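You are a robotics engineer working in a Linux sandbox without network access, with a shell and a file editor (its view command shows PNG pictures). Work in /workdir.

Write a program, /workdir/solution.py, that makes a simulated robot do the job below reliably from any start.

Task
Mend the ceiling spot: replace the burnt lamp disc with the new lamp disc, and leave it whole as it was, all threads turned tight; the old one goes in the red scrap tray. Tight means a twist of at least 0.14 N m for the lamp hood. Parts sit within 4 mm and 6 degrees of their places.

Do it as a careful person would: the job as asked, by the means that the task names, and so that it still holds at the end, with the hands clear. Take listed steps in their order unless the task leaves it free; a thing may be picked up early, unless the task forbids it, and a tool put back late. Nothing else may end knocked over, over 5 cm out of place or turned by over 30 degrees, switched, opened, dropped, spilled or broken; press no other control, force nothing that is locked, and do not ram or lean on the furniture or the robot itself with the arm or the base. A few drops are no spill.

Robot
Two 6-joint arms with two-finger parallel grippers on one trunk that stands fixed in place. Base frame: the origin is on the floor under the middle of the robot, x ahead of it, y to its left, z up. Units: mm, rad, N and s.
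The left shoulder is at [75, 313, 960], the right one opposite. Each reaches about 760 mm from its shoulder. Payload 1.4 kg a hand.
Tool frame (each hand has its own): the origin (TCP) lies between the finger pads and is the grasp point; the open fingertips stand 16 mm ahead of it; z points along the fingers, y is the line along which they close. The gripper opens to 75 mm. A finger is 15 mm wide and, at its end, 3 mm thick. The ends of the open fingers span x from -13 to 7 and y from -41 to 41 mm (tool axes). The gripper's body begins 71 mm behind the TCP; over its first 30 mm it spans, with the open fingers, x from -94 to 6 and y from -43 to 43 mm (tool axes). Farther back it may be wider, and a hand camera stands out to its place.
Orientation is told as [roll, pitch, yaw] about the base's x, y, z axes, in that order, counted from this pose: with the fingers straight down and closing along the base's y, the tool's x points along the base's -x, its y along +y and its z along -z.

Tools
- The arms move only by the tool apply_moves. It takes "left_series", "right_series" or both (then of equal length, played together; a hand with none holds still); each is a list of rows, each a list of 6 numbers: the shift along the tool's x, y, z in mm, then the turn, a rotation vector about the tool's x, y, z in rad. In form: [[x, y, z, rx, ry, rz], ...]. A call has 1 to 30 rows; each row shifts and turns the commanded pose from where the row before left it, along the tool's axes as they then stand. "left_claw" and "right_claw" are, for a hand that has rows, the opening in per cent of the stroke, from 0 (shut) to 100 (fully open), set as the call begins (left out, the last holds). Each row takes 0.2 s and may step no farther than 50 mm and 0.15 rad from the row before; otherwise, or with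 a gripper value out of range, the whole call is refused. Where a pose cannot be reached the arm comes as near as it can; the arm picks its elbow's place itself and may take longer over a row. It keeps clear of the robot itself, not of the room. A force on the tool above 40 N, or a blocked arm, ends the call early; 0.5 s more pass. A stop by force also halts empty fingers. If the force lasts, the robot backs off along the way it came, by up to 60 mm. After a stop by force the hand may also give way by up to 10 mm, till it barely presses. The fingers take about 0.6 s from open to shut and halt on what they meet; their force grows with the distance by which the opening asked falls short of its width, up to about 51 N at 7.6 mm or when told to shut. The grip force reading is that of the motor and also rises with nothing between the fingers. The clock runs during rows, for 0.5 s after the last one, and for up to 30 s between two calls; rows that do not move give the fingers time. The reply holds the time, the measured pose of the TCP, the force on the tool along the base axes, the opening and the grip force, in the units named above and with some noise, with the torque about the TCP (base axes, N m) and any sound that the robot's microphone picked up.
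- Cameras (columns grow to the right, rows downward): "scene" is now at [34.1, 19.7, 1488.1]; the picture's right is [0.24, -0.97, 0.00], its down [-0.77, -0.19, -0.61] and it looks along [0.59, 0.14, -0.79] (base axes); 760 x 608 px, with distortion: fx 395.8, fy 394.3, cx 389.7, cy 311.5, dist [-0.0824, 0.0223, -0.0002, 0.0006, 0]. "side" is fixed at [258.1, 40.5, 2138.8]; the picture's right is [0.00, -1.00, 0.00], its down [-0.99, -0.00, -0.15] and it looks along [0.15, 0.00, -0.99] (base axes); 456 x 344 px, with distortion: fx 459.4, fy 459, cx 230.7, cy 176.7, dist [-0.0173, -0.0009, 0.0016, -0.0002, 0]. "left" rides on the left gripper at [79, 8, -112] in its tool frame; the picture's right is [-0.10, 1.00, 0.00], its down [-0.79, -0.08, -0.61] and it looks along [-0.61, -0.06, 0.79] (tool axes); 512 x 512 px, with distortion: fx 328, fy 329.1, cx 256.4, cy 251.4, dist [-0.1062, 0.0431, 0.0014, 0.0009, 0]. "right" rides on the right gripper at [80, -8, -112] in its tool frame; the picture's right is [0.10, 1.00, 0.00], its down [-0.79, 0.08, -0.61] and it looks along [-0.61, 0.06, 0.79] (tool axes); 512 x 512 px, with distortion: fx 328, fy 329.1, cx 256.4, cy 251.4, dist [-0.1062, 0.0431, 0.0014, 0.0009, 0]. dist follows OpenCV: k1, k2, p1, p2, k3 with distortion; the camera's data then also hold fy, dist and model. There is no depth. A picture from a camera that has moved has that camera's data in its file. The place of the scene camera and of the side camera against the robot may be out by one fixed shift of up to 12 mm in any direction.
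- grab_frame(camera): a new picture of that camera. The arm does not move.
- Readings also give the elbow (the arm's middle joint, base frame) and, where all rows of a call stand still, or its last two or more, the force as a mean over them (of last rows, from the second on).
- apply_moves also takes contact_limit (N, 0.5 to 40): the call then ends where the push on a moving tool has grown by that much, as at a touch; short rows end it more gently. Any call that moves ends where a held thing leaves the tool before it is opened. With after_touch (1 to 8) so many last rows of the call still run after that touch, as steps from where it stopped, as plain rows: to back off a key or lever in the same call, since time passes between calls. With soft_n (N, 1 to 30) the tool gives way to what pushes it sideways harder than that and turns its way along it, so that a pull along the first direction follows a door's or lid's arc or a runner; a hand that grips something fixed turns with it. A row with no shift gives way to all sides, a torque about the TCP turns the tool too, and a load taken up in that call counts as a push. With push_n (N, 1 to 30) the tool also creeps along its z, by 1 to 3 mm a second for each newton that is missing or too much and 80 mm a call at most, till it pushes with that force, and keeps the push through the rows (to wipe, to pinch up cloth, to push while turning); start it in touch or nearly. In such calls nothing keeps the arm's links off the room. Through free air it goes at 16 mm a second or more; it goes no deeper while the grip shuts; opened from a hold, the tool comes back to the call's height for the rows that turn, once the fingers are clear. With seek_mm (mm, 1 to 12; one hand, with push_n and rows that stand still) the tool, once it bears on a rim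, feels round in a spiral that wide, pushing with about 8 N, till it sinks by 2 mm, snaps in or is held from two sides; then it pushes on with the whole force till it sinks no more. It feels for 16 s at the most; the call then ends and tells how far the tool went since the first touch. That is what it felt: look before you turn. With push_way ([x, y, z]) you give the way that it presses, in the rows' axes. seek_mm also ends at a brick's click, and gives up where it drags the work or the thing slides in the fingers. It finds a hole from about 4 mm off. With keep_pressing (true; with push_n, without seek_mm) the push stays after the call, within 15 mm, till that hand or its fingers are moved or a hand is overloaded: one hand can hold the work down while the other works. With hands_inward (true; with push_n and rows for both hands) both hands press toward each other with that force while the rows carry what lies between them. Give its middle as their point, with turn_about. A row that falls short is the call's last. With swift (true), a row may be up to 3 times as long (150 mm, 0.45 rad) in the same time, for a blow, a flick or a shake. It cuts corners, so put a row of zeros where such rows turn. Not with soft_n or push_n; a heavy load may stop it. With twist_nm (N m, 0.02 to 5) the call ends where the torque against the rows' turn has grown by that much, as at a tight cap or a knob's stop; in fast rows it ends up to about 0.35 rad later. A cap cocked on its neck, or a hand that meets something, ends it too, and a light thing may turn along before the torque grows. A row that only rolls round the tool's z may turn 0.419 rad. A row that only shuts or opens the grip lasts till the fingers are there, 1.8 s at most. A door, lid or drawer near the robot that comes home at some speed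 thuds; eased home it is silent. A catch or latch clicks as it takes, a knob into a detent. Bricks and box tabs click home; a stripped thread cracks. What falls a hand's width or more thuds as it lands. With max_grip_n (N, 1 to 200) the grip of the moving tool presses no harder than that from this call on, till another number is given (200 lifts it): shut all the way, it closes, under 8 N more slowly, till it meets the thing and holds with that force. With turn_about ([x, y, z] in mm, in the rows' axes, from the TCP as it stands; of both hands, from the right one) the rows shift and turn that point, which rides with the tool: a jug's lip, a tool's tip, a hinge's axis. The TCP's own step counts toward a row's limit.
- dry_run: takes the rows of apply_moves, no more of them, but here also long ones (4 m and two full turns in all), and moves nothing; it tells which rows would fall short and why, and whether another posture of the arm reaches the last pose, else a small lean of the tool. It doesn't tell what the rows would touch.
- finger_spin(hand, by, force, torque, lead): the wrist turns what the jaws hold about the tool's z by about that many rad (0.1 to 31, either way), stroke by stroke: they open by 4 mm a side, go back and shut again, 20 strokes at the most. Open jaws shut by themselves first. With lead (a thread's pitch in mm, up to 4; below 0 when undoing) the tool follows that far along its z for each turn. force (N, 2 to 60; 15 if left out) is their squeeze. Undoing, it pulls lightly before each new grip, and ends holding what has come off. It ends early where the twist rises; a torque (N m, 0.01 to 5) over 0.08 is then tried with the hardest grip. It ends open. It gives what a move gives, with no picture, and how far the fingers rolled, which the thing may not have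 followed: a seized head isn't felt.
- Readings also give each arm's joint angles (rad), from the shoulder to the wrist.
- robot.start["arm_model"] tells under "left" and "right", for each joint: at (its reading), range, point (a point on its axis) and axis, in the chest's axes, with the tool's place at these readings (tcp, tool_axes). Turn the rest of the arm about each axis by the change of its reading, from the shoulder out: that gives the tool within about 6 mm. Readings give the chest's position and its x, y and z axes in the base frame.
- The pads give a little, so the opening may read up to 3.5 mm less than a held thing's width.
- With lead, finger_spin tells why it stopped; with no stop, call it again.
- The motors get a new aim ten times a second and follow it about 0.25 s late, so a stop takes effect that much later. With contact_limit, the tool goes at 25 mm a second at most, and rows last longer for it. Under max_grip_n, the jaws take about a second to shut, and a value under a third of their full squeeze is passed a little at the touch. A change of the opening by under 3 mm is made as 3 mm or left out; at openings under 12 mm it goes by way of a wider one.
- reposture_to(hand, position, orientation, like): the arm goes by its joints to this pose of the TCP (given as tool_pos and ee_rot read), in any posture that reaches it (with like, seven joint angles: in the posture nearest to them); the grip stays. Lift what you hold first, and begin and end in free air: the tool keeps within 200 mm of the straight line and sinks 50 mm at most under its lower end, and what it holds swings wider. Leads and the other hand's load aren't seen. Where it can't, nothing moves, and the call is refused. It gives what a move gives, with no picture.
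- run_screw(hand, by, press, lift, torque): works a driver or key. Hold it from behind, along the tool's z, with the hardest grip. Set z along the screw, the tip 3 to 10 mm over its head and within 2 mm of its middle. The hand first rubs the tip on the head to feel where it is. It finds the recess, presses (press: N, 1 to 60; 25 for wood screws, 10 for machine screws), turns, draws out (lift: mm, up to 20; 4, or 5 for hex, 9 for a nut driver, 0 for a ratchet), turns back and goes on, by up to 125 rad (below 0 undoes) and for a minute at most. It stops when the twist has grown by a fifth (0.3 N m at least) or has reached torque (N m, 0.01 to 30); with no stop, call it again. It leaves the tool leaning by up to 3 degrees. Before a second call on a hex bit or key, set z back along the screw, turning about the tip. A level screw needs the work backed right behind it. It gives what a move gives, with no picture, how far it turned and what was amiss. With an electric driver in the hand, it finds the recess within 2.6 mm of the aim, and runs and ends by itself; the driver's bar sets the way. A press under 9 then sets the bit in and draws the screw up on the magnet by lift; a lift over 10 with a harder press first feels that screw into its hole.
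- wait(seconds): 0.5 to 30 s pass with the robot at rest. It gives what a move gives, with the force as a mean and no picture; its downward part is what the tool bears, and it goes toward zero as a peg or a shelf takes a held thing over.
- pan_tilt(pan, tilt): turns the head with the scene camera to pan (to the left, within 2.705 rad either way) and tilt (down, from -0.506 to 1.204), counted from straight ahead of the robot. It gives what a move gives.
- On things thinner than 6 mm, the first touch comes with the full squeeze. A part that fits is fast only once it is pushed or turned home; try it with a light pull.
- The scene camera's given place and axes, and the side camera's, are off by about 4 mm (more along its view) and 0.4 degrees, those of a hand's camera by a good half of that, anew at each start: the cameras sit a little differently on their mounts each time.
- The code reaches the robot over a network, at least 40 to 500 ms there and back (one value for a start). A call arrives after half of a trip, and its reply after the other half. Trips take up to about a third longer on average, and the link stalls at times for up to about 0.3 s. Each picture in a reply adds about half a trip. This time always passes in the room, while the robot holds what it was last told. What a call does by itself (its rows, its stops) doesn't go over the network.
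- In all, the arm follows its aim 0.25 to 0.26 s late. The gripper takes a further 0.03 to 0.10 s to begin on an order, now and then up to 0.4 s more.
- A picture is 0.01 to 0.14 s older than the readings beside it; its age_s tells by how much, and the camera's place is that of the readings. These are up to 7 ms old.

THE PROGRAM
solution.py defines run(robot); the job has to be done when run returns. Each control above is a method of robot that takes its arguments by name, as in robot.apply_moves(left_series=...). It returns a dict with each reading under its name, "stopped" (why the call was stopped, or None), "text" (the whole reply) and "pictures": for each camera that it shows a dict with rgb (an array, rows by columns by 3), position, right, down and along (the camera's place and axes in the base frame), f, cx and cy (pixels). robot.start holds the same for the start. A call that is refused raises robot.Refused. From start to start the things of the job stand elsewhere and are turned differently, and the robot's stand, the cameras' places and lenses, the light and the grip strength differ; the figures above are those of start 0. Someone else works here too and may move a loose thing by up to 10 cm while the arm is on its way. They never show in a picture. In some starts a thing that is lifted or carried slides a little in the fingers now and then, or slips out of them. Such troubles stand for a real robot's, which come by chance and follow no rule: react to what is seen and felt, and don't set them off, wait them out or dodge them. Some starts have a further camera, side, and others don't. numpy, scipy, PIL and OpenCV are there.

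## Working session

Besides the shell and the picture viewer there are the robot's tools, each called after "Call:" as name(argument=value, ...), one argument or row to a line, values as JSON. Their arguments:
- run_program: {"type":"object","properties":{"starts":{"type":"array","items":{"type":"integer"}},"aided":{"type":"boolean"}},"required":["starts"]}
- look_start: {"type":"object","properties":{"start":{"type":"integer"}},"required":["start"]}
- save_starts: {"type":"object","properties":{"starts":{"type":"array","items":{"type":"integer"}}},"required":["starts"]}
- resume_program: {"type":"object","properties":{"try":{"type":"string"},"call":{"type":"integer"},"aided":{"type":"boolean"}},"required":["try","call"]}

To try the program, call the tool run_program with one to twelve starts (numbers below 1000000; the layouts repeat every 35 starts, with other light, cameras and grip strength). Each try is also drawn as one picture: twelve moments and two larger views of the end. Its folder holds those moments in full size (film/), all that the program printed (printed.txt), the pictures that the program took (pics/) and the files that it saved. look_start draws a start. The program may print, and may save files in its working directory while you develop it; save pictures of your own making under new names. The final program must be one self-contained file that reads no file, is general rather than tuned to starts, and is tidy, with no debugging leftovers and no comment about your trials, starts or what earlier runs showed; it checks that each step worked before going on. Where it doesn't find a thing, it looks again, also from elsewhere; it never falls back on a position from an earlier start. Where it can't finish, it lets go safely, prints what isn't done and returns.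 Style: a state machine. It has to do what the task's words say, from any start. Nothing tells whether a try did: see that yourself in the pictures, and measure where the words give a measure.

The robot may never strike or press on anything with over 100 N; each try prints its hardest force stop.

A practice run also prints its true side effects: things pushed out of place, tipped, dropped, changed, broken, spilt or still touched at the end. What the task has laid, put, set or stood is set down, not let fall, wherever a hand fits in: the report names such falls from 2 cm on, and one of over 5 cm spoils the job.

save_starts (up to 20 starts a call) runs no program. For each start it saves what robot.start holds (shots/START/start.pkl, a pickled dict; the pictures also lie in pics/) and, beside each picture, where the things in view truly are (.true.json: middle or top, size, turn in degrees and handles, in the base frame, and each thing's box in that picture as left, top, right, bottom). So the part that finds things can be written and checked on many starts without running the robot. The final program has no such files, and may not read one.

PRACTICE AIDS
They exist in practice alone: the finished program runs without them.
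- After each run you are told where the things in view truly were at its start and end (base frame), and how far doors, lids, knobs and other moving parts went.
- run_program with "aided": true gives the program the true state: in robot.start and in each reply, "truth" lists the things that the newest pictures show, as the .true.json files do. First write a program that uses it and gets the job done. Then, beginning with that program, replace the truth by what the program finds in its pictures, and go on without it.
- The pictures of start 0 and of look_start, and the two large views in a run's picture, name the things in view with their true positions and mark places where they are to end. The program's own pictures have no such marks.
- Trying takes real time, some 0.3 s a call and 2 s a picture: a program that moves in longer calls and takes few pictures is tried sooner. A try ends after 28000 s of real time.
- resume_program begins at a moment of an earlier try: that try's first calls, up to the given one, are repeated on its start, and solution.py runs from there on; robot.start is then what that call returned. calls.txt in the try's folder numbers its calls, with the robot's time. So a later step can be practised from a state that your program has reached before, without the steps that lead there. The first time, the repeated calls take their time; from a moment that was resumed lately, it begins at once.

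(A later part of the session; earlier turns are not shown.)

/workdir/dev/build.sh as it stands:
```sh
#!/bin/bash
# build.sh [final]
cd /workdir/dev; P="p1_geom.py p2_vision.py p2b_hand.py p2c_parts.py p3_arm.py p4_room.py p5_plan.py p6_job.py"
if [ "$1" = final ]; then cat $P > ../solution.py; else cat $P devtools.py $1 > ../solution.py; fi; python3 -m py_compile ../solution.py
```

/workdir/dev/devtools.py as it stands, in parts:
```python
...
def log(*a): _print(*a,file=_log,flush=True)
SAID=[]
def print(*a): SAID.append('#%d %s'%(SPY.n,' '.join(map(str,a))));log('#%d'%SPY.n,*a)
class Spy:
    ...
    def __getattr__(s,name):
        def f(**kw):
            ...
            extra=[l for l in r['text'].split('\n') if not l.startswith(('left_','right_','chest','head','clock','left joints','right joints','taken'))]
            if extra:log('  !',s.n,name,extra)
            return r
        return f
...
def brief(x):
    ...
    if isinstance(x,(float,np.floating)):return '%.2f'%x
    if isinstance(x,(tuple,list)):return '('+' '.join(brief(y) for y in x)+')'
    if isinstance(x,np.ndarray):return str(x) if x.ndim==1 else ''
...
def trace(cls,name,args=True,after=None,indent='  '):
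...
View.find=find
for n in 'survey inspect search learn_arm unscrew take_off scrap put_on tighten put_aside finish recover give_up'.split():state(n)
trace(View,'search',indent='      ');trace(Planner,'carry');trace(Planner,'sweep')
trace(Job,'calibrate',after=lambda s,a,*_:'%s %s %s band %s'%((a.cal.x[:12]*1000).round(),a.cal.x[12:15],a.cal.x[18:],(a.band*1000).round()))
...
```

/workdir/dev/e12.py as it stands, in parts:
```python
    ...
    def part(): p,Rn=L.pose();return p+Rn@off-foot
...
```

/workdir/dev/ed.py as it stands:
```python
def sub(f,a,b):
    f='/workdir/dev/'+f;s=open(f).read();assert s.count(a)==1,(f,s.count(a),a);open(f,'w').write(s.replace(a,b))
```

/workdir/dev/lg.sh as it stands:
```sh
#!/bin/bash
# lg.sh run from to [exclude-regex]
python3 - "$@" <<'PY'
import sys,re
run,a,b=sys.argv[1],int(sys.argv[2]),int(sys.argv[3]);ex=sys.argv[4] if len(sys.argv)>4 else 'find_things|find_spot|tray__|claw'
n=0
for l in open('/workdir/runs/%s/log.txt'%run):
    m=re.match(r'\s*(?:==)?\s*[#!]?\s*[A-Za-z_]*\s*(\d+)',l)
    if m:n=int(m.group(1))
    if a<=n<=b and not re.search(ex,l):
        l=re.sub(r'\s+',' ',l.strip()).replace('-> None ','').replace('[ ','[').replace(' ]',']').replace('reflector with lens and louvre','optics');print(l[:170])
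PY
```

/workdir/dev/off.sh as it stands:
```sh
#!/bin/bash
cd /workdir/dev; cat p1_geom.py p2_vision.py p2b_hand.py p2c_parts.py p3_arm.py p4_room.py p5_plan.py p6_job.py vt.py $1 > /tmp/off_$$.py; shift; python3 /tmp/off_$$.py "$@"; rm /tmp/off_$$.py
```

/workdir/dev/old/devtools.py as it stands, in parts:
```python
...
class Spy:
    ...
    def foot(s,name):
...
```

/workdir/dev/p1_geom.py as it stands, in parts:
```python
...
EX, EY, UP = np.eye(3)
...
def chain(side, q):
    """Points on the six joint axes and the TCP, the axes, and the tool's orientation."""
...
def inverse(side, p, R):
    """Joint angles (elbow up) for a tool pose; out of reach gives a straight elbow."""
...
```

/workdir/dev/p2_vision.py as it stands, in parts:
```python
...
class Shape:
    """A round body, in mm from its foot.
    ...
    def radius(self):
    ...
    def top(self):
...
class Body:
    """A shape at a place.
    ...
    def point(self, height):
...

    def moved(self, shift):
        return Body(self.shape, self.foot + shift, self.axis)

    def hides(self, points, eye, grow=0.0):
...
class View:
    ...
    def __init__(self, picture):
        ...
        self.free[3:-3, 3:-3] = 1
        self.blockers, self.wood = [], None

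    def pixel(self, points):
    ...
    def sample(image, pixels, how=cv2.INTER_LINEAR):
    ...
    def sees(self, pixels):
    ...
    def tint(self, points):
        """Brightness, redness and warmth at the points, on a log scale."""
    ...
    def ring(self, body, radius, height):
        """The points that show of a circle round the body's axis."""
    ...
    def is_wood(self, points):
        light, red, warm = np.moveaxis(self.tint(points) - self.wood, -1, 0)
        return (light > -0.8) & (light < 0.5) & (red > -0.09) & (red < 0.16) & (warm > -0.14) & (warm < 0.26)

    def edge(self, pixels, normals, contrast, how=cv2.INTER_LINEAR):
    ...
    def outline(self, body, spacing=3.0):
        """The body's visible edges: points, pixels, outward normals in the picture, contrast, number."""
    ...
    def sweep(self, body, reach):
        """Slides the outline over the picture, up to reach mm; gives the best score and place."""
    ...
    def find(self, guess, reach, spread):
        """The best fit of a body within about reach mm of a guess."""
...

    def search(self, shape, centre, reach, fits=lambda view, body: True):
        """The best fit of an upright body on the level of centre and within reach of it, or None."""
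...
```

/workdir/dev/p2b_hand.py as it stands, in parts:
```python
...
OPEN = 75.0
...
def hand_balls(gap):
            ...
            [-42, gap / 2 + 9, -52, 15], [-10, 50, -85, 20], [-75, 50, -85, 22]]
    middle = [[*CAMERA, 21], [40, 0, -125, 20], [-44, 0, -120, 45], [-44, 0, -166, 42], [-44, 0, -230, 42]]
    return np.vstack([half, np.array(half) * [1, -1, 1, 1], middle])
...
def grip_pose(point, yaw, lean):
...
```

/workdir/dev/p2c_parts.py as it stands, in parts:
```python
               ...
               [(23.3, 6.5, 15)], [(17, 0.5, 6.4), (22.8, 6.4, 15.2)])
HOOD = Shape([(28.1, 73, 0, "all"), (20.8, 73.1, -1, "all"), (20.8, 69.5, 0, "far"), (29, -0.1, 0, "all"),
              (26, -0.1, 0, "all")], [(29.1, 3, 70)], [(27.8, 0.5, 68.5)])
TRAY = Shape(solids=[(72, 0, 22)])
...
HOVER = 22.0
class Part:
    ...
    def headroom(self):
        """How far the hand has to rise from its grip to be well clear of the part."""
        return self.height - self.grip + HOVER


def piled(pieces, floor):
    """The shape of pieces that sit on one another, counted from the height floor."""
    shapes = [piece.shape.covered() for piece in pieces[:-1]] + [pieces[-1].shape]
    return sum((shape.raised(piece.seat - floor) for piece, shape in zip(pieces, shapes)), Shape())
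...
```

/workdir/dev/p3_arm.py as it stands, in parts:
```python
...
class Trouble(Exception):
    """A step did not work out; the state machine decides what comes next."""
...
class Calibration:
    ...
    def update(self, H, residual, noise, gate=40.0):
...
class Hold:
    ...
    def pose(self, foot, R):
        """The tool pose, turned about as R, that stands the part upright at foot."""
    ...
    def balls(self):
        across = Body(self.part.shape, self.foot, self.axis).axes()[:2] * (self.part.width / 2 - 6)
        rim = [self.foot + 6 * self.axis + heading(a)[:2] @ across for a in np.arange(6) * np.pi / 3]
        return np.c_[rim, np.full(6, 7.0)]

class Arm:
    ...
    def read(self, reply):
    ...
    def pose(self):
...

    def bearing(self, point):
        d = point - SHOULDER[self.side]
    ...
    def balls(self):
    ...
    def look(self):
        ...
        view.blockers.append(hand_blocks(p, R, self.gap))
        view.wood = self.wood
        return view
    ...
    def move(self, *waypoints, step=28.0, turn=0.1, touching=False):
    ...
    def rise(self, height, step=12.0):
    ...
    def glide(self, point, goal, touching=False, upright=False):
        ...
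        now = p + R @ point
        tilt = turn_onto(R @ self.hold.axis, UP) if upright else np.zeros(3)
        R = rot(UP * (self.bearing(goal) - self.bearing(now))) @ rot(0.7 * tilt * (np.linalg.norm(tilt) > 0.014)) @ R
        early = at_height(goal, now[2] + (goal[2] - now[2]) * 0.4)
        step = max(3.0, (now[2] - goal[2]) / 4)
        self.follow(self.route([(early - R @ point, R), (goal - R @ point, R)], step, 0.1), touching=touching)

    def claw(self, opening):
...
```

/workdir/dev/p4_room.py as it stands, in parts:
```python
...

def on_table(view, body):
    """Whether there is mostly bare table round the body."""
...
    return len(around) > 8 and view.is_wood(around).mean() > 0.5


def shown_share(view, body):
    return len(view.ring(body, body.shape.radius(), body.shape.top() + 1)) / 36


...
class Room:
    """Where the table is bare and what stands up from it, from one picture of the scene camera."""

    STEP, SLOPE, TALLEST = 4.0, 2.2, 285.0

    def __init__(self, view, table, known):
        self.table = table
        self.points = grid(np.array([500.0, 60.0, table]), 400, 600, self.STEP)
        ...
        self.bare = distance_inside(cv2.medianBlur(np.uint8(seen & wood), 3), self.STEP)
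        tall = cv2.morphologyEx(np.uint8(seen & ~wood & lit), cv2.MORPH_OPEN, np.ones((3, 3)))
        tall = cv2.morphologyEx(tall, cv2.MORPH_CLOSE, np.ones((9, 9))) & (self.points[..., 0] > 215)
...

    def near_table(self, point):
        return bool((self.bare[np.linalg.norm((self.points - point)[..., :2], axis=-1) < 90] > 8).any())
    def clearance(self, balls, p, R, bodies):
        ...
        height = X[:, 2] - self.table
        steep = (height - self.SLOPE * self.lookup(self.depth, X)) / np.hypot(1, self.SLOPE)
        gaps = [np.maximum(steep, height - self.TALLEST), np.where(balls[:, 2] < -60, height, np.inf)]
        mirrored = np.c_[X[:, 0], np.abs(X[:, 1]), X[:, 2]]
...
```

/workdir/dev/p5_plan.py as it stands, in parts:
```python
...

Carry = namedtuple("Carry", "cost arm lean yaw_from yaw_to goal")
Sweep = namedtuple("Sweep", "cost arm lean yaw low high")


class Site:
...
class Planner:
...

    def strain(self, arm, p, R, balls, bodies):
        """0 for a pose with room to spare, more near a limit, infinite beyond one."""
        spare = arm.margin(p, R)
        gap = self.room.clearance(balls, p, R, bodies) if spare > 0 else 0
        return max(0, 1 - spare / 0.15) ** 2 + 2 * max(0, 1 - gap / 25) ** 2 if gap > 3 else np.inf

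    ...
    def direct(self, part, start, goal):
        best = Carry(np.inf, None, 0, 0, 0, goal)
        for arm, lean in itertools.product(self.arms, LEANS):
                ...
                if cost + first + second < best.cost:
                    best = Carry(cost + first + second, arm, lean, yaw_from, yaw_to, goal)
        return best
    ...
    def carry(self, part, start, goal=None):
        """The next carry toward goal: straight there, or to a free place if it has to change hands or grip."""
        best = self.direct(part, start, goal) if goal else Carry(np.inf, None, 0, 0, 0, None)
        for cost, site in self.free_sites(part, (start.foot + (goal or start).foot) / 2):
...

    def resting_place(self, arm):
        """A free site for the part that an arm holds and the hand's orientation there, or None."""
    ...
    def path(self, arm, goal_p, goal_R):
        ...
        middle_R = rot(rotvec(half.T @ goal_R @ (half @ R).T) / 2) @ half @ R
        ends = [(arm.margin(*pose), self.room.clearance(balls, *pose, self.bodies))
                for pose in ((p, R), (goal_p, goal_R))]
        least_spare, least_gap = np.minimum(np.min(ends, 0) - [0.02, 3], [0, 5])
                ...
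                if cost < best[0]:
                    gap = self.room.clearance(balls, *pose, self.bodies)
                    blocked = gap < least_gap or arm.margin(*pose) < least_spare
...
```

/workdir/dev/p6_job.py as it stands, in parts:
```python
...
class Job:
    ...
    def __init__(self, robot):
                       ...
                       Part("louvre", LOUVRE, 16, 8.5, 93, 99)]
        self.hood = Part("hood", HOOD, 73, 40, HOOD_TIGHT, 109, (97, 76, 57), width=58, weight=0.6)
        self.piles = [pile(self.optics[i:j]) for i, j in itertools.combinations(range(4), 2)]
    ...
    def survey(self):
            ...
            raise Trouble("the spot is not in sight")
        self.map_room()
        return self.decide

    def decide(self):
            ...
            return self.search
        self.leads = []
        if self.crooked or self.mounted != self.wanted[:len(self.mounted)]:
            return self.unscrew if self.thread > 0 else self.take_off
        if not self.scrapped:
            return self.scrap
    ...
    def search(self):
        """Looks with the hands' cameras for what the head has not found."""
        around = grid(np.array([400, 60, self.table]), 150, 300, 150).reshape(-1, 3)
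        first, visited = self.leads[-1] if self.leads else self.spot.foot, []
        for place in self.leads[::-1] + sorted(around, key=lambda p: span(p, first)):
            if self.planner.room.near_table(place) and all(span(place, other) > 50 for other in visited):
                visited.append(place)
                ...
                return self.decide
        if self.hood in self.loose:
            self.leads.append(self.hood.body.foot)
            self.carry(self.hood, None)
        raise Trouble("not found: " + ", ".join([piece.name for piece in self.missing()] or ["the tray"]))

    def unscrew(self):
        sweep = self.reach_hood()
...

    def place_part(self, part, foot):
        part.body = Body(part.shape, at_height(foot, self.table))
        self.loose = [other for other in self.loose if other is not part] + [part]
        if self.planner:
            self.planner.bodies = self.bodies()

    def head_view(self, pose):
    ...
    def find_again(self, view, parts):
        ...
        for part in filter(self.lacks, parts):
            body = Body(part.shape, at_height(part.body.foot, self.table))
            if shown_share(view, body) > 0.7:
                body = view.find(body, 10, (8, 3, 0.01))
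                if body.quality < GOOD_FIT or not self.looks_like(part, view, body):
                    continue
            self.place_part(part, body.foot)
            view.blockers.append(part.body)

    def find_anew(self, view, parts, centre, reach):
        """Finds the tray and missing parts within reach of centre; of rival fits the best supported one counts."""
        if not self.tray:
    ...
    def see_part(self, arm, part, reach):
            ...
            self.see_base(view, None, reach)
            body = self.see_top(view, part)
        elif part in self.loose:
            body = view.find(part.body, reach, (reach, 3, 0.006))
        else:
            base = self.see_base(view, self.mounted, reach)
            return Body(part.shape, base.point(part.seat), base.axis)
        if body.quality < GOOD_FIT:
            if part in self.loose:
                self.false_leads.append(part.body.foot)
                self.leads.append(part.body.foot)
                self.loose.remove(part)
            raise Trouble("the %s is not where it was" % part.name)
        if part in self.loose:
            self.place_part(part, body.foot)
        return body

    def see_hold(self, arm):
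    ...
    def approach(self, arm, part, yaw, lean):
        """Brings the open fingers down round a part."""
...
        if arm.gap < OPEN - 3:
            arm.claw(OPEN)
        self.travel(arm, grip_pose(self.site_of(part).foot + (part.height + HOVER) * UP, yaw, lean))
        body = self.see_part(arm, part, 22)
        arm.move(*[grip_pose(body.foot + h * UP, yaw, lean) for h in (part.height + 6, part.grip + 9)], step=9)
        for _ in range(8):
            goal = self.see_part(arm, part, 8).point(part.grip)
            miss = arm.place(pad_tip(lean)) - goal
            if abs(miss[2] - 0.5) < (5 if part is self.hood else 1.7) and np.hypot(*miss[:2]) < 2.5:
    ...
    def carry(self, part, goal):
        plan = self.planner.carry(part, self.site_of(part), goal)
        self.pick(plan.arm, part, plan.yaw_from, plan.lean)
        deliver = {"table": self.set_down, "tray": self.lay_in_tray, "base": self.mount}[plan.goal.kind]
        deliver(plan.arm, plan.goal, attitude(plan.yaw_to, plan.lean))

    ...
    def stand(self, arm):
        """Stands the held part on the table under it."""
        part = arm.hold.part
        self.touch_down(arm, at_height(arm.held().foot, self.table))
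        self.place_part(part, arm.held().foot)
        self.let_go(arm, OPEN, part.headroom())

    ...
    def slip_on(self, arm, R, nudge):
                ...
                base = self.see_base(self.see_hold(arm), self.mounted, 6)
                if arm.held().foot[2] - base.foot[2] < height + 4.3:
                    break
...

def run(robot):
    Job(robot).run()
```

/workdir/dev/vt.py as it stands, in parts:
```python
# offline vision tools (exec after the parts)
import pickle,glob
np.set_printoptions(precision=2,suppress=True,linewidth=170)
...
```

```bash
cd /workdir/dev; python3 - <<'E'
from ed import sub
f='p2c_parts.py'
sub(f,'''(29, -0.1, 0, "all"),
              (26, -0.1, 0, "all")], [(29.1, 3, 70)], [(27.8, 0.5, 68.5)])''','''(29, -0.1, 0, "all")],
             [(29.1, 3, 70)], [(27.8, 0.5, 68.5)])
HOOD_TUBE = Shape([(28.6, 0, 0, "all"), (28.6, 73, 0, "all")], HOOD.walls, [(27.8, 0.5, 72.5)])
HOOD_GROOVES = Shape([(29.1, h, 0, "all") for h in range(4, 14)], solids=HOOD_TUBE.solids)''')
sub(f,'''        return self.height - self.grip + HOVER
''','''        return self.height - self.grip + HOVER

    def grasp(self, body):
        """Where the fingertips belong; a lying part is taken a little under its axis."""
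        return body.point(self.grip) - (0 if body.stands() else 7) * UP
''')
f='p2_vision.py'
sub(f,'''    def moved(self, shift):
        return Body(self.shape, self.foot + shift, self.axis)
''','''    def middle(self):
        return self.point(self.shape.top() / 2)

    def stands(self):
        return self.axis[2] > 0.75

    def lowest(self):
        return self.foot[2] - (self.shape.radius() + 1) * np.hypot(*self.axis[:2])

    def highest(self):
        return self.point(self.shape.top())[2] + self.foot[2] - self.lowest()

    def moved(self, shift):
        return Body(self.shape, self.foot + shift, self.axis)

    def at_rest(self, floor):
        """The body as it stands or lies on a floor."""
        axis = UP if self.stands() else unit(level(self.axis))
        body = Body(self.shape, self.middle() - axis * self.shape.top() / 2, axis)
        return body.moved((floor - body.lowest()) * UP)

    def spread(self, across):
        """How far a fit may take a body at rest from where it is thought to be."""
        return across, 3, 0.008 if self.stands() else 0.12
''')
s=open(f).read();a=s.index('    def search(self, shape')
s=s[:a]+'''    def search(self, shape, centre, reach, fits, axes=(UP,)):
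        """The best fit of a body at rest on the level of centre and within reach of it, or None."""
        tile = abs(self.eye[2] - centre[2]) / 10 + 12
        tiles = grid(centre, reach // tile * tile, reach // tile * tile, tile).reshape(-1, 3)
        tiles = tiles[self.sees(self.pixel(tiles)) & (np.linalg.norm(tiles - centre, axis=1) < reach + tile / 2)]
        starts = [Body(shape, foot - axis * shape.top() / 2, axis).at_rest(centre[2]) for foot in tiles for axis in axes]
        guesses = []
        for _, body in sorted((self.sweep(start, 0.55 * tile) for start in starts), key=lambda s: -s[0]):
            sight = body.middle() - self.eye
            guess = body.moved(sight * (centre[2] - body.lowest()) / sight[2])
            if len(guesses) < 8 and fits(self, guess):
                guesses.append(guess)
        found = [self.find(guess, 7, guess.spread(8)) for guess in guesses]
        return max((body for body in found if fits(self, body)), key=lambda b: b.quality, default=None)

    def edginess(self, body):
        """How marked the edges are along a body's outline."""
        _, pixels, normals, contrast, _ = self.outline(body)
        strength = (self.edge(pixels, normals, contrast) / self.sample(self.light, pixels))[self.sees(pixels)]
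        return np.median(strength) if len(strength) > 30 else np.nan


'''
open(f,'w').write(s)
f='p3_arm.py'
sub(f,'''        rim = [self.foot + 6 * self.axis + heading(a)[:2] @ across for a in np.arange(6) * np.pi / 3]
        return np.c_[rim, np.full(6, 7.0)]''','''        rims = [self.foot + h * self.axis + heading(a)[:2] @ across
                for a in np.arange(6) * np.pi / 3 for h in (6, self.part.height - 6)]
        return np.c_[rims, np.full(len(rims), 7.0)]''')
sub(f,'''        tilt = turn_onto(R @ self.hold.axis, UP) if upright else np.zeros(3)
        R = rot(UP * (self.bearing(goal) - self.bearing(now))) @ rot(0.7 * tilt * (np.linalg.norm(tilt) > 0.014)) @ R
''','''        tilt = turn_onto(R @ self.hold.axis, UP) if upright else np.zeros(3)
        if 0.014 < np.linalg.norm(tilt) < 0.12:
            R = rot(0.7 * tilt) @ R
        R = rot(UP * (self.bearing(goal) - self.bearing(now))) @ R
''')
f='p4_room.py'
sub(f,'''def on_table(view, body):
    """Whether there is mostly bare table round the body."""
    around = view.ring(body, body.shape.radius() + 12, 0)
    return len(around) > 8 and view.is_wood(around).mean() > 0.5


def shown_share(view, body):
    return len(view.ring(body, body.shape.radius(), body.shape.top() + 1)) / 36
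''','''def envelope(body):
    """An upright shape round a body that stands or lies."""
    if body.stands():
        return body
    return Body(Shape(solids=[(body.shape.radius() + 10, 0, body.highest() - body.lowest())]),
                at_height(body.middle(), body.lowest()))


def on_table(view, body):
    """Whether there is mostly bare table round the body."""
    body = envelope(body)
    around = view.ring(body, body.shape.radius() + 12, 0)
    return len(around) > 8 and view.is_wood(around).mean() > 0.5


def shown_share(view, body):
    body = envelope(body)
    return len(view.ring(body, body.shape.radius(), body.shape.top() + 1)) / 36
''')
sub(f,'''        tall = cv2.morphologyEx(np.uint8(seen & ~wood & lit)''','''        self.strange = cv2.morphologyEx(np.uint8(seen & ~wood), cv2.MORPH_OPEN, np.ones((5, 5)))
        tall = cv2.morphologyEx(np.uint8(seen & ~wood & lit)''')
sub(f,'''    def near_table(''','''    def small_things(self):
        """The places of patches of a part's size that are neither table nor a known body."""
        _, _, stats, middles = cv2.connectedComponentsWithStats(self.strange)
        small = stats[:, 2:4].max(1) * self.STEP < 150
        return [self.points[int(i), int(j)] for j, i in middles[small]]

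    def near_table(''')
f='p5_plan.py'
sub(f,'''Carry = namedtuple("Carry", "cost arm lean yaw_from yaw_to goal")''','''Carry = namedtuple("Carry", "cost arm lean_from yaw_from lean_to yaw_to goal")''')
sub(f,"best = Carry(np.inf, None, 0, 0, 0, goal)","best = NO_CARRY")
sub(f,"arm, lean, yaw_from, yaw_to, goal)","arm, lean, yaw_from, lean, yaw_to, goal)")
sub(f,"if goal else Carry(np.inf, None, 0, 0, 0, None)","if goal else NO_CARRY")
sub(f,'''yaw low high")
''','''yaw low high")
NO_CARRY = Carry(np.inf, None, 0, 0, 0, 0, None)
''')
sub(f,'''    def resting_place(''','''    def righting(self, part):
        """A carry that tips a lying part up on to its foot, or else lays it where that is easier."""
        body, best = part.body, NO_CARRY
        grasp, goals = part.grasp(body) - part.grip * UP, []
        for cost, site in itertools.islice(self.free_sites(part, grasp), 30):
            stood = Site("table", site.foot, 40, turns=(0, -0.7, 0.7, -1.3, 1.3))
            laid = Site("table", at_height(site.foot, grasp[2]), 50, turns=(-1.3, 1.3))
            far = min(span(site.foot, shoulder) for shoulder in SHOULDER.values()) / 200
            goals += [(cost, stood, np.pi / 2), (cost + 1.5, stood, np.pi / 2 - 0.3), (cost + 5 + far, laid, 0)]
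        goals.sort(key=lambda goal: goal[0])
        for arm, sense, lean in itertools.product(self.arms, (1, -1), np.arange(-0.75, 1.0, 0.11)):
            along = sense * body.axis @ rot(UP * arm.bearing(grasp))
            start = Site("table", grasp, 60, body, turns=[np.arctan2(along[1], along[0])])
            first, yaw_from = self.stance(arm, part, start, lean)
            for cost, site, tip in goals:
                cost += first + 0.5 * (not arm.calibrated)
                if cost >= best.cost:
                    break
                second, yaw_to = self.stance(arm, part, site, lean + sense * tip)
                if cost + second < best.cost:
                    best = Carry(cost + second, arm, lean, yaw_from, lean + sense * tip, yaw_to, site)
        if best.arm is None:
            raise Trouble("no arm can stand the %s up" % part.name)
        return best

    def resting_place(''')
f='p6_job.py'
sub(f,'''        self.leads = []
        if self.crooked''','''        self.leads = []
        if self.hood in self.loose and not self.hood.body.stands():
            return self.stand_up
        if self.crooked''')
sub(f,'''        around = grid(np.array([400, 60, self.table]), 150, 300, 150).reshape(-1, 3)
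        first, visited = self.leads[-1] if self.leads else self.spot.foot, []
        for place in self.leads[::-1] + sorted(around, key=lambda p: span(p, first)):
''','''        last, visited = self.leads[-1] if self.leads else self.spot.foot, []
        things = [place for place in self.planner.room.small_things() if span(place, last) < 300]
        around = grid(np.array([400, 60, self.table]), 150, 300, 150).reshape(-1, 3)
        for place in (p for places in (things, self.leads, around) for p in sorted(places, key=lambda p: span(p, last))):
''')
sub(f,'''                    self.map_room()
            if not self.anything_missing():''','''                    self.find_lying_hood(view, at_height(place, self.table), 110)
                    self.map_room()
            if not self.anything_missing():''')
sub(f,'''    def unscrew(self):''','''    def stand_up(self):
        """Puts a toppled hood back on its foot, which is the end with the grooves."""
        hood, view = self.hood, self.look_at(self.hood.body.middle(), (200, 240, 290))
        body = view and view.find(Body(HOOD_TUBE, hood.body.foot, hood.body.axis), 22, hood.body.spread(22))
        if not body or body.quality < GOOD_FIT:
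            self.lose(hood)
        ends = [Body(HOOD_GROOVES, body.foot, body.axis), Body(HOOD_GROOVES, body.point(hood.height), -body.axis)]
        self.place_part(hood, max(ends, key=view.edginess))
        plan = self.planner.righting(hood)
        self.park(but=plan.arm)
        self.pick(plan.arm, hood, plan.yaw_from, plan.lean_from)
        plan.arm.rise(35)
        R = attitude(plan.yaw_to, plan.lean_to)
        held = plan.arm.hold.body(np.zeros(3), R)
        self.travel(plan.arm, (at_height(plan.goal.foot - held.middle(), self.table + 28 - held.lowest()), R))
        self.stand(plan.arm)
        return self.survey

    def unscrew(self):''')
sub(f,'''    def place_part(self, part, foot):
        part.body = Body(part.shape, at_height(foot, self.table))
        self.loose = [other for other in self.loose if other is not part] + [part]
        if self.planner:
            self.planner.bodies = self.bodies()
''','''    def place_part(self, part, body):
        part.body = Body(part.shape, body.foot, body.axis).at_rest(self.table)
        self.loose = [other for other in self.loose if other is not part] + [part]
        if self.planner:
            self.planner.bodies = self.bodies()

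    def lose(self, part):
        self.false_leads.append(part.body.foot)
        self.leads.append(part.body.foot)
        self.loose.remove(part)
        raise Trouble("the %s is not where it was" % part.name)
''')
sub(f,'''            body = Body(part.shape, at_height(part.body.foot, self.table))
            if shown_share(view, body) > 0.7:
                body = view.find(body, 10, (8, 3, 0.01))
                if body.quality < GOOD_FIT or not self.looks_like(part, view, body):
                    continue
            self.place_part(part, body.foot)
''','''            body = part.body.at_rest(self.table)
            if shown_share(view, body) > 0.7:
                body = view.find(body, 10, body.spread(8))
                if body.quality < GOOD_FIT or not self.looks_like(part, view, body):
                    continue
            self.place_part(part, body)
''')
sub(f,'''                self.place_part(part, body.foot)
                view.blockers.append(part.body)

    def looks_like(self, part, view, body):
        crowded = any(span(body.foot, other.foot) <''','''                self.place_part(part, body)
                view.blockers.append(part.body)

    def find_lying_hood(self, view, centre, reach):
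        if self.lacks(self.hood):
            body = view.search(HOOD_TUBE, centre, reach, lambda v, b: self.looks_like(self.hood, v, b),
                               [heading(yaw) for yaw in np.arange(12) * np.pi / 12])
            if body and body.quality > 0.55:
                self.place_part(self.hood, body)

    def looks_like(self, part, view, body):
        crowded = any(span(body.middle(), other.middle()) <''')
sub(f,'''            body = view.find(part.body, reach, (reach, 3, 0.006))
        else:
            base = self.see_base(view, self.mounted, reach)
            return Body(part.shape, base.point(part.seat), base.axis)
        if body.quality < GOOD_FIT:
            if part in self.loose:
                self.false_leads.append(part.body.foot)
                self.leads.append(part.body.foot)
                self.loose.remove(part)
            raise Trouble("the %s is not where it was" % part.name)
        if part in self.loose:
            self.place_part(part, body.foot)
        return body
''','''            body = view.find(part.body, reach, part.body.spread(reach))
            if body.quality < GOOD_FIT:
                self.lose(part)
            self.place_part(part, body)
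        else:
            base = self.see_base(view, self.mounted, reach)
            body = Body(part.shape, base.point(part.seat), base.axis)
        return body
''')
sub(f,'''            body = self.see_top(view, part)
        elif''','''            body = self.see_top(view, part)
            if body.quality < GOOD_FIT:
                raise Trouble("the %s is not seen on the base" % part.name)
        elif''')
sub(f,'''        self.enlist(arm, part.body if part in self.loose else self.spot)
        if arm.gap < OPEN - 3:
            arm.claw(OPEN)
        self.travel(arm, grip_pose(self.site_of(part).foot + (part.height + HOVER) * UP, yaw, lean))
        body = self.see_part(arm, part, 22)
        arm.move(*[grip_pose(body.foot + h * UP, yaw, lean) for h in (part.height + 6, part.grip + 9)], step=9)
        for _ in range(8):
            goal = self.see_part(arm, part, 8).point(part.grip)
''','''        body = part.body if part in self.loose else Body(part.shape, self.spot.point(part.seat))
        self.enlist(arm, body if part in self.loose and body.stands() else self.spot)
        if arm.gap < OPEN - 3:
            arm.claw(OPEN)
        self.travel(arm, grip_pose(at_height(part.grasp(body), body.highest() + HOVER + 2), yaw, lean))
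        body = self.see_part(arm, part, 22)
        goal = part.grasp(body)
        arm.move(*[grip_pose(at_height(goal, z), yaw, lean) for z in (body.highest() + 7, goal[2] + 9)], step=9)
        for _ in range(8):
            goal = part.grasp(self.see_part(arm, part, 8))
''')
sub(f,'''        self.pick(plan.arm, part, plan.yaw_from, plan.lean)
        deliver =''','''        self.pick(plan.arm, part, plan.yaw_from, plan.lean_from)
        deliver =''')
sub(f,"attitude(plan.yaw_to, plan.lean))","attitude(plan.yaw_to, plan.lean_to))")
sub(f,'''        part = arm.hold.part
        self.touch_down(arm, at_height(arm.held().foot, self.table))
        self.place_part(part, arm.held().foot)
        self.let_go(arm, OPEN, part.headroom())''','''        part, body = arm.hold.part, arm.held()
        self.touch_down(arm, body.foot + (self.table - body.lowest()) * UP)
        self.place_part(part, arm.held())
        self.let_go(arm, OPEN, part.headroom())''')
sub(f,"            self.carry(self.hood, None)\n","            self.carry(self.hood, None)\n")
sub(f,"        if self.hood in self.loose:\n            self.leads.append(self.hood.body.foot)","        if self.hood in self.loose and self.hood.body.stands() and any(map(self.lacks, self.optics)):\n            self.leads.append(self.hood.body.foot)")
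sub('devtools.py',"'survey inspect search learn_arm","'survey inspect stand_up search learn_arm")
sub('devtools.py',"trace(Planner,'carry')","trace(Planner,'carry');trace(Planner,'righting');trace(View,'edginess',args=False);trace(Room,'small_things')")
sub('devtools.py',"def run(robot):\n    global SPY","MOST_TROUBLES=8\ndef run(robot):\n    global SPY")
E
grep -n "def search" -A3 p2_vision.py | head -3; grep -n "^class Blocks" p2b_hand.py
cat > x_resume.py <<'E'


def _resume(self):
    j=pickle.load(open(RESUME,'rb'));rb=self.robot
    for k in 'table scene_shift thread tight scrapped'.split():setattr(self,k,getattr(j,k))
    mine={p.name:p for p in self.singles+self.piles}
    self.mounted=[mine[p.name] for p in j.mounted];self.set_thread(j.thread)
    for a,b in zip(self.arms,j.arms):
        a.cal.__dict__.update(b.cal.__dict__);a.calibrated,a.wood,a.shift,a.band=b.calibrated,b.wood,b.shift,b.band
    self.place_spot(j.spot.foot,True)
    for p in j.loose:self.place_part(mine[p.name],Body(p.shape,p.body.foot,p.body.axis))
    self.leads=list(j.leads);self.unsure=j.unsure
    _jrun(self)
_jrun=Job.run;Job.run=_resume
E
ls ../runs/029_start7/job37*; ./build.sh x_resume.py; echo "RESUME='/workdir/runs/029_start7/job378.pkl'" >> ../solution.py
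```

```text
268:    def search(self, shape, centre, reach, fits, axes=(UP,)):
269-        """The best fit of a body at rest on the level of centre and within reach of it, or None."""
270-        tile = abs(self.eye[2] - centre[2]) / 10 + 12
1:class Blocks:
../runs/029_start7/job376.pkl
../runs/029_start7/job378.pkl
```

Call:
resume_program(
  try="029_start7",
  call=378,
  aided=true,
)

```text
start 7: the program ran to its end; ended at 1230 s after 249 calls; force stops 0; side effects: none; picture: runs/030_start7/film.png
truly, at the start (base frame, mm): spot lamp base middle [541.0, 109.0, 769.0], turned -36.0 degrees; new lamp disc middle [437.0, 64.0, 749.0], turned 38.0 degrees; louvre middle [541.0, 109.0, 841.0], turned -36.0 degrees; lamp hood middle [541.0, 109.0, 817.0], turned -36.0 degrees; red scrap tray top [651.0, -42.0, 744.0], turned -45.0 degrees; spout middle [205.0, 486.0, 754.0], turned -5.0 degrees; leaflet middle [678.0, 319.0, 873.0], turned -25.0 degrees
truly, at the end (base frame, mm): spot lamp base middle [538.0, 112.0, 769.0], turned -29.0 degrees; new lamp disc middle [539.0, 112.0, 801.0], turned 49.0 degrees; reflector middle [539.0, 112.0, 816.0], turned -29.0 degrees; frosted lens middle [540.0, 112.0, 830.0], turned -28.0 degrees; louvre middle [540.0, 111.0, 841.0], turned -16.0 degrees; lamp hood middle [371.0, 168.0, 769.0], turned 95.0 degrees; burnt lamp disc middle [654.0, -39.0, 753.0], turned -35.0 degrees; red scrap tray top [651.0, -42.0, 744.0], turned -45.0 degrees; spout middle [205.0, 486.0, 754.0], turned -5.0 degrees; riser pipe middle [215.0, 576.0, 770.0], turned -45.0 degrees; press top middle [268.0, 637.0, 750.0], turned -45.0 degrees
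#45 Trouble in search: not found: hood
#93 Trouble in search: not found: hood
#141 Trouble in search: not found: hood
... 4 more
#249 Trouble in put_on: no arm can carry the hood
#249 Not done: the hood is not in place; the hood is not tightened
#249 end clock 1230 pics 100 cpu 211
```

```bash
cd /workdir; dev/lg.sh 030_start7 0 22 'claw|see_hold|glide|find |measure| T ' | cut -c1-260 | head -24
```

```text
== survey 0 t=614
tray__init__ 3 B[639.7 -35.2 744.5] ax[0. 0.] q1.00 e0 yaw -45
search 3 ( [430. 60. 744.48] 430 ) -> B[938.8 172.3 745.4] ax[0. -0.] q0.41 e0
search 5 ( [430. 60. 744.48] 430 ) -> B[577.6 15.4 744.7] ax[0. 0.] q0.39 e-1
search 7 ( [430. 60. 744.48] 430 ) -> B[655.4 221.5 744.7] ax[0. 0.] q0.40 e-0
== inspect 7 t=623
== survey 9 t=628
tray__init__ 12 B[639.6 -35. 744.5] ax[0. 0.] q1.00 e0 yaw -44
search 12 ( [430. 60. 744.48] 430 ) -> B[474.2 557.9 744.3] ax[-0. 0.] q0.41 e1
search 14 ( [430. 60. 744.48] 430 ) -> B[486.4 411.3 744.8] ax[0. 0.] q0.39 e-1
search 16 ( [430. 60. 744.48] 430 ) -> B[657.2 222.4 744.6] ax[-0. 0.] q0.41 e0
== search 16 t=639
small_things 16 () -> ([176. 492. 744.48] [256. 636. 744.48] [376. 180. 744.48] [360. 652. 744.48] [468. 648. 744.48] [684. 652. 744.48])
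search 18 ( [376. 180. 744.48] 170 ) -> B[438.2 154.7 746.8] ax[-0. -0.] q0.30 e-21
search 18 ( [376. 180. 744.48] 110 ([1. 0. 0.] [0.97 0.26 0.] [0.87 0.5 0.] [0.71 0.71 0.] [0.5 0.87 0.] [0.26 0.97 0.] [0. 1. 0.] [-0.26 0.97 0.] [-0.5 0.87 0.] [-0.71 0
search 20 ( [444.53 167.03 744.48] 170 ) -> B[451.7 155.5 743.5] ax[-0. -0.] q0.28 e-27
search 20 ( [444.53 167.03 744.48] 110 ([1. 0. 0.] [0.97 0.26 0.] [0.87 0.5 0.] [0.71 0.71 0.] [0.5 0.87 0.] [0.26 0.97 0.] [0. 1. 0.] [-0.26 0.97 0.] [-0.5 0.87 0.] [-0.
search 22 ( [550. 210. 744.48] 170 ) -> B[470.1 165.7 745.7] ax[0.1 -0.] q0.17 e-55
search 22 ( [550. 210. 744.48] 110 ([1. 0. 0.] [0.97 0.26 0.] [0.87 0.5 0.] [0.71 0.71 0.] [0.5 0.87 0.] [0.26 0.97 0.] [0. 1. 0.] [-0.26 0.97 0.] [-0.5 0.87 0.] [-0.71 0
```

```bash
cd /workdir/dev; cat > t32.py <<'E'
for n in (18,20):
    v=loadv('/workdir/runs/030_start7/v%03d.pkl'%n);c=np.array([357,173,744.5])
    t=Body(HOOD_TUBE,c-36*EX,EX).at_rest(744.5);b=v.find(t,12,t.spread(10))
    j=pickle.load(open('/workdir/runs/030_start7/job16.pkl','rb'));v.wood=[a.wood for a in j.arms if a.calibrated][0]
    e=envelope(b);ring=v.ring(e,e.shape.radius()+12,0)
    print(n,b.middle(),b.axis,b.quality,'shown',shown_share(v,b),'ring',len(ring),v.is_wood(ring).mean(),v.wood,(v.tint(ring)-v.wood)[::3].round(2).tolist().__repr__()[:0],np.percentile(v.tint(ring)-v.wood,(10,50,90),0).round(2))
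    r=v.search(HOOD_TUBE,at_height([376,180],744.5),110,lambda v,b:True,[heading(y) for y in np.arange(12)*np.pi/12]);print(r.middle(),r.axis,r.quality)
E
sed -i 's/^import pickle,glob/import pickle,glob,sys\nsys.modules["solution"]=sys.modules["__main__"]/' vt.py; ./off.sh t32.py 2>&1 | tail -12
```

```text
Traceback (most recent call last):
  File "/tmp/off_5391.py", line 1861, in <module>
    j=pickle.load(open('/workdir/runs/030_start7/job16.pkl','rb'));v.wood=[a.wood for a in j.arms if a.calibrated][0]
ModuleNotFoundError: No module named '<run_path>'
```

```bash
cd /workdir/dev; sed -i 's/sys.modules\["solution"\]/sys.modules["<run_path>"]/' vt.py; ./off.sh t32.py 2>&1 | tail -12
```

```text
/tmp/off_5413.py:1861: DeprecationWarning: Pickle, copy, and deepcopy support will be removed from itertools in Python 3.14.
  j=pickle.load(open('/workdir/runs/030_start7/job16.pkl','rb'));v.wood=[a.wood for a in j.arms if a.calibrated][0]
18 [357.43 172.13 775.08] [0.99 0.1  0.02] 0.819181345261167 shown 0.8888888888888888 ring 23 0.34782608695652173 [4.34 0.15 0.29]  [[-1.56 -0.07 -0.14]
 [-0.91 -0.02 -0.05]
 [-0.3   0.02  0.03]]
[517.9  113.93 772.83] [-0.97  0.25 -0.02] 0.6290941495304826
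20 [356.8  172.88 774.56] [1.   0.09 0.01] 0.8034751729004169 shown 1.0 ring 8 0.75 [4.34 0.15 0.29]  [[-0.38 -0.08 -0.16]
 [-0.07 -0.06 -0.12]
 [ 0.02 -0.03 -0.07]]
[499.18 116.58 774.73] [0.25 0.97 0.03] 0.3940738371396184
```

```bash
cd /workdir/dev; python3 - <<'E'
from ed import sub
sub('p2_vision.py',"self.blockers, self.wood = [], None","self.blockers, self.wood, self.deepest_shade = [], None, -0.8")
sub('p2_vision.py',"return (light > -0.8) & (light < 0.5) & (red > -0.09) & (red < 0.16) & (warm > -0.14) & (warm < 0.26)",
"""fade = 0.05 * np.clip(-0.8 - light, 0, None)
        return ((light > self.deepest_shade) & (light < 0.5) & (red > -0.09 - fade) & (red < 0.16)
                & (warm > -0.14 - 2 * fade) & (warm < 0.26))""")
sub('p3_arm.py',"view.wood = self.wood","view.wood, view.deepest_shade = self.wood, -2.2")
sub('p4_room.py',"return len(around) > 8 and view","return len(around) > 5 and view")
sub('devtools.py',"if isinstance(x,(tuple,list)):return","if isinstance(x,(tuple,list)) and len(x)>10:return '..'\n    if isinstance(x,(tuple,list)):return")
E
./build.sh x_resume.py; echo "RESUME='/workdir/runs/029_start7/job378.pkl';MOST_TROUBLES=3" >> ../solution.py
```

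```text
(no output)
```

Call:
resume_program(
  try="029_start7",
  call=378,
  aided=true,
)

```text
start 7: the program ran to its end; ended at 914 s after 152 calls; force stops 0; side effects: none; picture: runs/031_start7/film.png
truly, at the start (base frame, mm): spot lamp base middle [541.0, 109.0, 769.0], turned -36.0 degrees; new lamp disc middle [437.0, 64.0, 749.0], turned 38.0 degrees; louvre middle [541.0, 109.0, 841.0], turned -36.0 degrees; lamp hood middle [541.0, 109.0, 817.0], turned -36.0 degrees; red scrap tray top [651.0, -42.0, 744.0], turned -45.0 degrees; spout middle [205.0, 486.0, 754.0], turned -5.0 degrees; leaflet middle [678.0, 319.0, 873.0], turned -25.0 degrees
truly, at the end (base frame, mm): spot lamp base middle [538.0, 113.0, 769.0], turned -31.0 degrees; new lamp disc middle [539.0, 113.0, 801.0], turned 47.0 degrees; reflector middle [539.0, 113.0, 816.0], turned -32.0 degrees; frosted lens middle [540.0, 112.0, 830.0], turned -30.0 degrees; louvre middle [539.0, 113.0, 841.0], turned -19.0 degrees; lamp hood middle [538.0, 113.0, 817.0], turned 104.0 degrees; burnt lamp disc middle [654.0, -39.0, 753.0], turned -35.0 degrees; red scrap tray top [651.0, -42.0, 744.0], turned -45.0 degrees; spout middle [205.0, 486.0, 754.0], turned -5.0 degrees; riser pipe middle [215.0, 576.0, 770.0], turned -45.0 degrees; press top middle [268.0, 637.0, 750.0], turned -45.0 degrees
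#152 Done: the new disc is in, the hood is tight and the burnt disc lies in the tray.
#152 end clock 914 pics 44 cpu 23
```

```bash
cd /workdir; dev/lg.sh 031_start7 16 80 'claw|see_hold|find |tray|place_part|search |turn_hood' | cut -c1-130 | head -48
```

```text
== stand_up 19 t=660
edginess 21 -> 0.01
edginess 21 -> 0.02
righting 21 (hood) -> (0.71 left 0.79 0.10 -0.78 0.59 table[280. 276. 744.])
glide 26 approach z26.9 miss r-0.0 t0.4 z-0.5
! 32 apply_moves ['the left forearm leant on something, up to 15 N']
! 33 apply_moves ['the left forearm leant on something, up to 6 N']
glide 33 touch_down z23.3 miss r1.0 t-0.1 z2.6
! 34 apply_moves ['the left forearm leant on something, up to 5 N']
glide 34 touch_down z14.3 miss r0.1 t-0.0 z2.2
! 35 apply_moves ['the left forearm leant on something, up to 9 N']
glide 35 touch_down z2.6 miss r2.8 t1.2 z2.0
== survey 37 t=694
T 40 hood 306 268 776 y88 t0
== put_on 40 t=699
carry 40 (hood table[293. 272. 744.] base[525. 117. 789.]) -> (0.27 left 0.40 -0.72 0.40 -0.37 base[525. 117. 789.])
glide 45 approach z46.9 miss r-0.9 t-0.4 z-0.6
T 48 hood 306 268 777 y88 t0
T 51 hood 540 113 910 y108 t0
T 53 hood 541 119 908 y108 t0
glide 54 slip_on z127.2 miss r0.4 t0.6 z3.1
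T 55 hood 541 116 901 y108 t0
glide 56 slip_on z120.1 miss r-1.4 t0.3 z-1.2
T 57 hood 538 113 888 y107 t0
glide 58 slip_on z119.1 miss r-0.5 t-0.1 z2.6
T 59 hood 539 112 892 y107 t0
glide 60 slip_on z102.5 miss r-0.3 t0.1 z1.0
T 61 frosted lens 539 112 830 y-28 t0 | louvre 538 112 841 y-16 t0 | hood 538 112 874 y107 t0
glide 62 slip_on z81.9 miss r0.3 t-0.2 z4.5
T 63 hood 539 112 858 y107 t0
glide 64 slip_on z78.6 miss r-0.6 t-0.4 z3.2
T 65 hood 538 112 853 y107 t0
glide 66 slip_on z61.7 miss r0.1 t-0.4 z3.9
T 67 hood 539 112 837 y107 t0
glide 68 slip_on z48.2 miss r0.3 t-0.4 z4.9
T 69 hood 538 112 824 y107 t0
glide 70 slip_on z46.0 miss r0.0 t-0.8 z4.5
T 71 base 538 112 769 y-28 t0 | new disc 538 112 801 y49 t0 | hood 538 112 823 y107 t0
slip_on 71 (left (0 0)) -> True foot [-0.09 0.27 46.47] F[-1.1 1.2 0.4]
T 74 hood 538 112 821 y107 t0
measure 74 ( (new d refle lens louvr) hood) -> (153.22 -0.16 True)
== survey 74 t=743
== tighten 77 t=748
sweep 77 (hood base[524. 116. 789.]) -> (0.08 left 0.40 -0.38 -1.68 0.92)
```

```bash
cd /workdir/dev; python3 - <<'E'
from ed import sub
sub('p2b_hand.py',"[-44, 0, -166, 42], [-44, 0, -230, 42]]","[-44, 0, -166, 42]]")
sub('p3_arm.py','''    def bearing(self''','''    def forearm(self, p, R):
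        """Balls (tool frame) round the wrist and forearm for a pose."""
        elbow, wrist = chain(self.side, inverse(self.side, p - self.shift, R))[0][2:4] + self.shift
        return np.c_[(np.linspace(wrist, elbow + 40 * UP, 4)[:3] - p) @ R, np.full(3, 45.0)]

    def bearing(self''')
sub('p4_room.py','''        steep = (height - self.SLOPE * self.lookup(self.depth, X)) / np.hypot(1, self.SLOPE)
''','''        slope = np.where(balls[:, 2] < -150, self.WALL, self.SLOPE)
        steep = (height - slope * self.lookup(self.depth, X)) / np.hypot(1, slope)
''')
sub('p4_room.py','''from one picture of the scene camera."""

    STEP, SLOPE, TALLEST = 4.0, 2.2, 285.0''','''from one picture of the scene camera.

    What stands up is taken to rise from its outline as a slope for the hand, as a wall for the forearm.
    """

    STEP, SLOPE, WALL, TALLEST = 4.0, 2.2, 12.0, 285.0''')
sub('p5_plan.py','''        gap = self.room.clearance(balls, p, R, bodies) if spare > 0 else 0
''','''        gap = self.gap(arm, p, R, balls, bodies) if spare > 0 else 0
''')
sub('p5_plan.py','''    def strain(self''','''    def gap(self, arm, p, R, balls, bodies):
        return self.room.clearance(np.vstack([balls, arm.forearm(p, R)]), p, R, bodies)

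    def strain(self''')
sub('p5_plan.py','''self.room.clearance(balls, *pose, self.bodies))
                for pose in''','''self.gap(arm, *pose, balls, self.bodies)) for pose in''')
sub('p5_plan.py','''gap = self.room.clearance(balls, *pose, self.bodies)''','''gap = self.gap(arm, *pose, balls, self.bodies)''')
sub('p6_job.py',"weight=0.6","weight=0.45")
sub('p6_job.py',"< height + 4.3:","< height + (7 if height > part.seat else 4.3):")
sub('devtools.py',"            if extra:log('  !',s.n,name,extra)","            if extra:log('  !',s.n,name,extra)\n            if any('leant' in l or 'force' in l for l in extra):SAID.append('#%d %s'%(s.n,extra))")
E
cat > t33.py <<'E'
import cv2
j=pickle.load(open('/workdir/runs/031_start7/job19.pkl','rb'))
import json
f=sorted(glob.glob('/workdir/runs/031_start7/pics/*scene.png'))[0];d=json.load(open(f[:-4]+'.json'));print(f,list(d))
E
./off.sh t33.py 2>&1 | tail -2; ./build.sh
```

```text
  j=pickle.load(open('/workdir/runs/031_start7/job19.pkl','rb'))
/workdir/runs/031_start7/pics/429_scene.png ['position', 'right', 'down', 'along', 'f', 'cx', 'cy', 'fy', 'dist', 'model', 'age_s']
```

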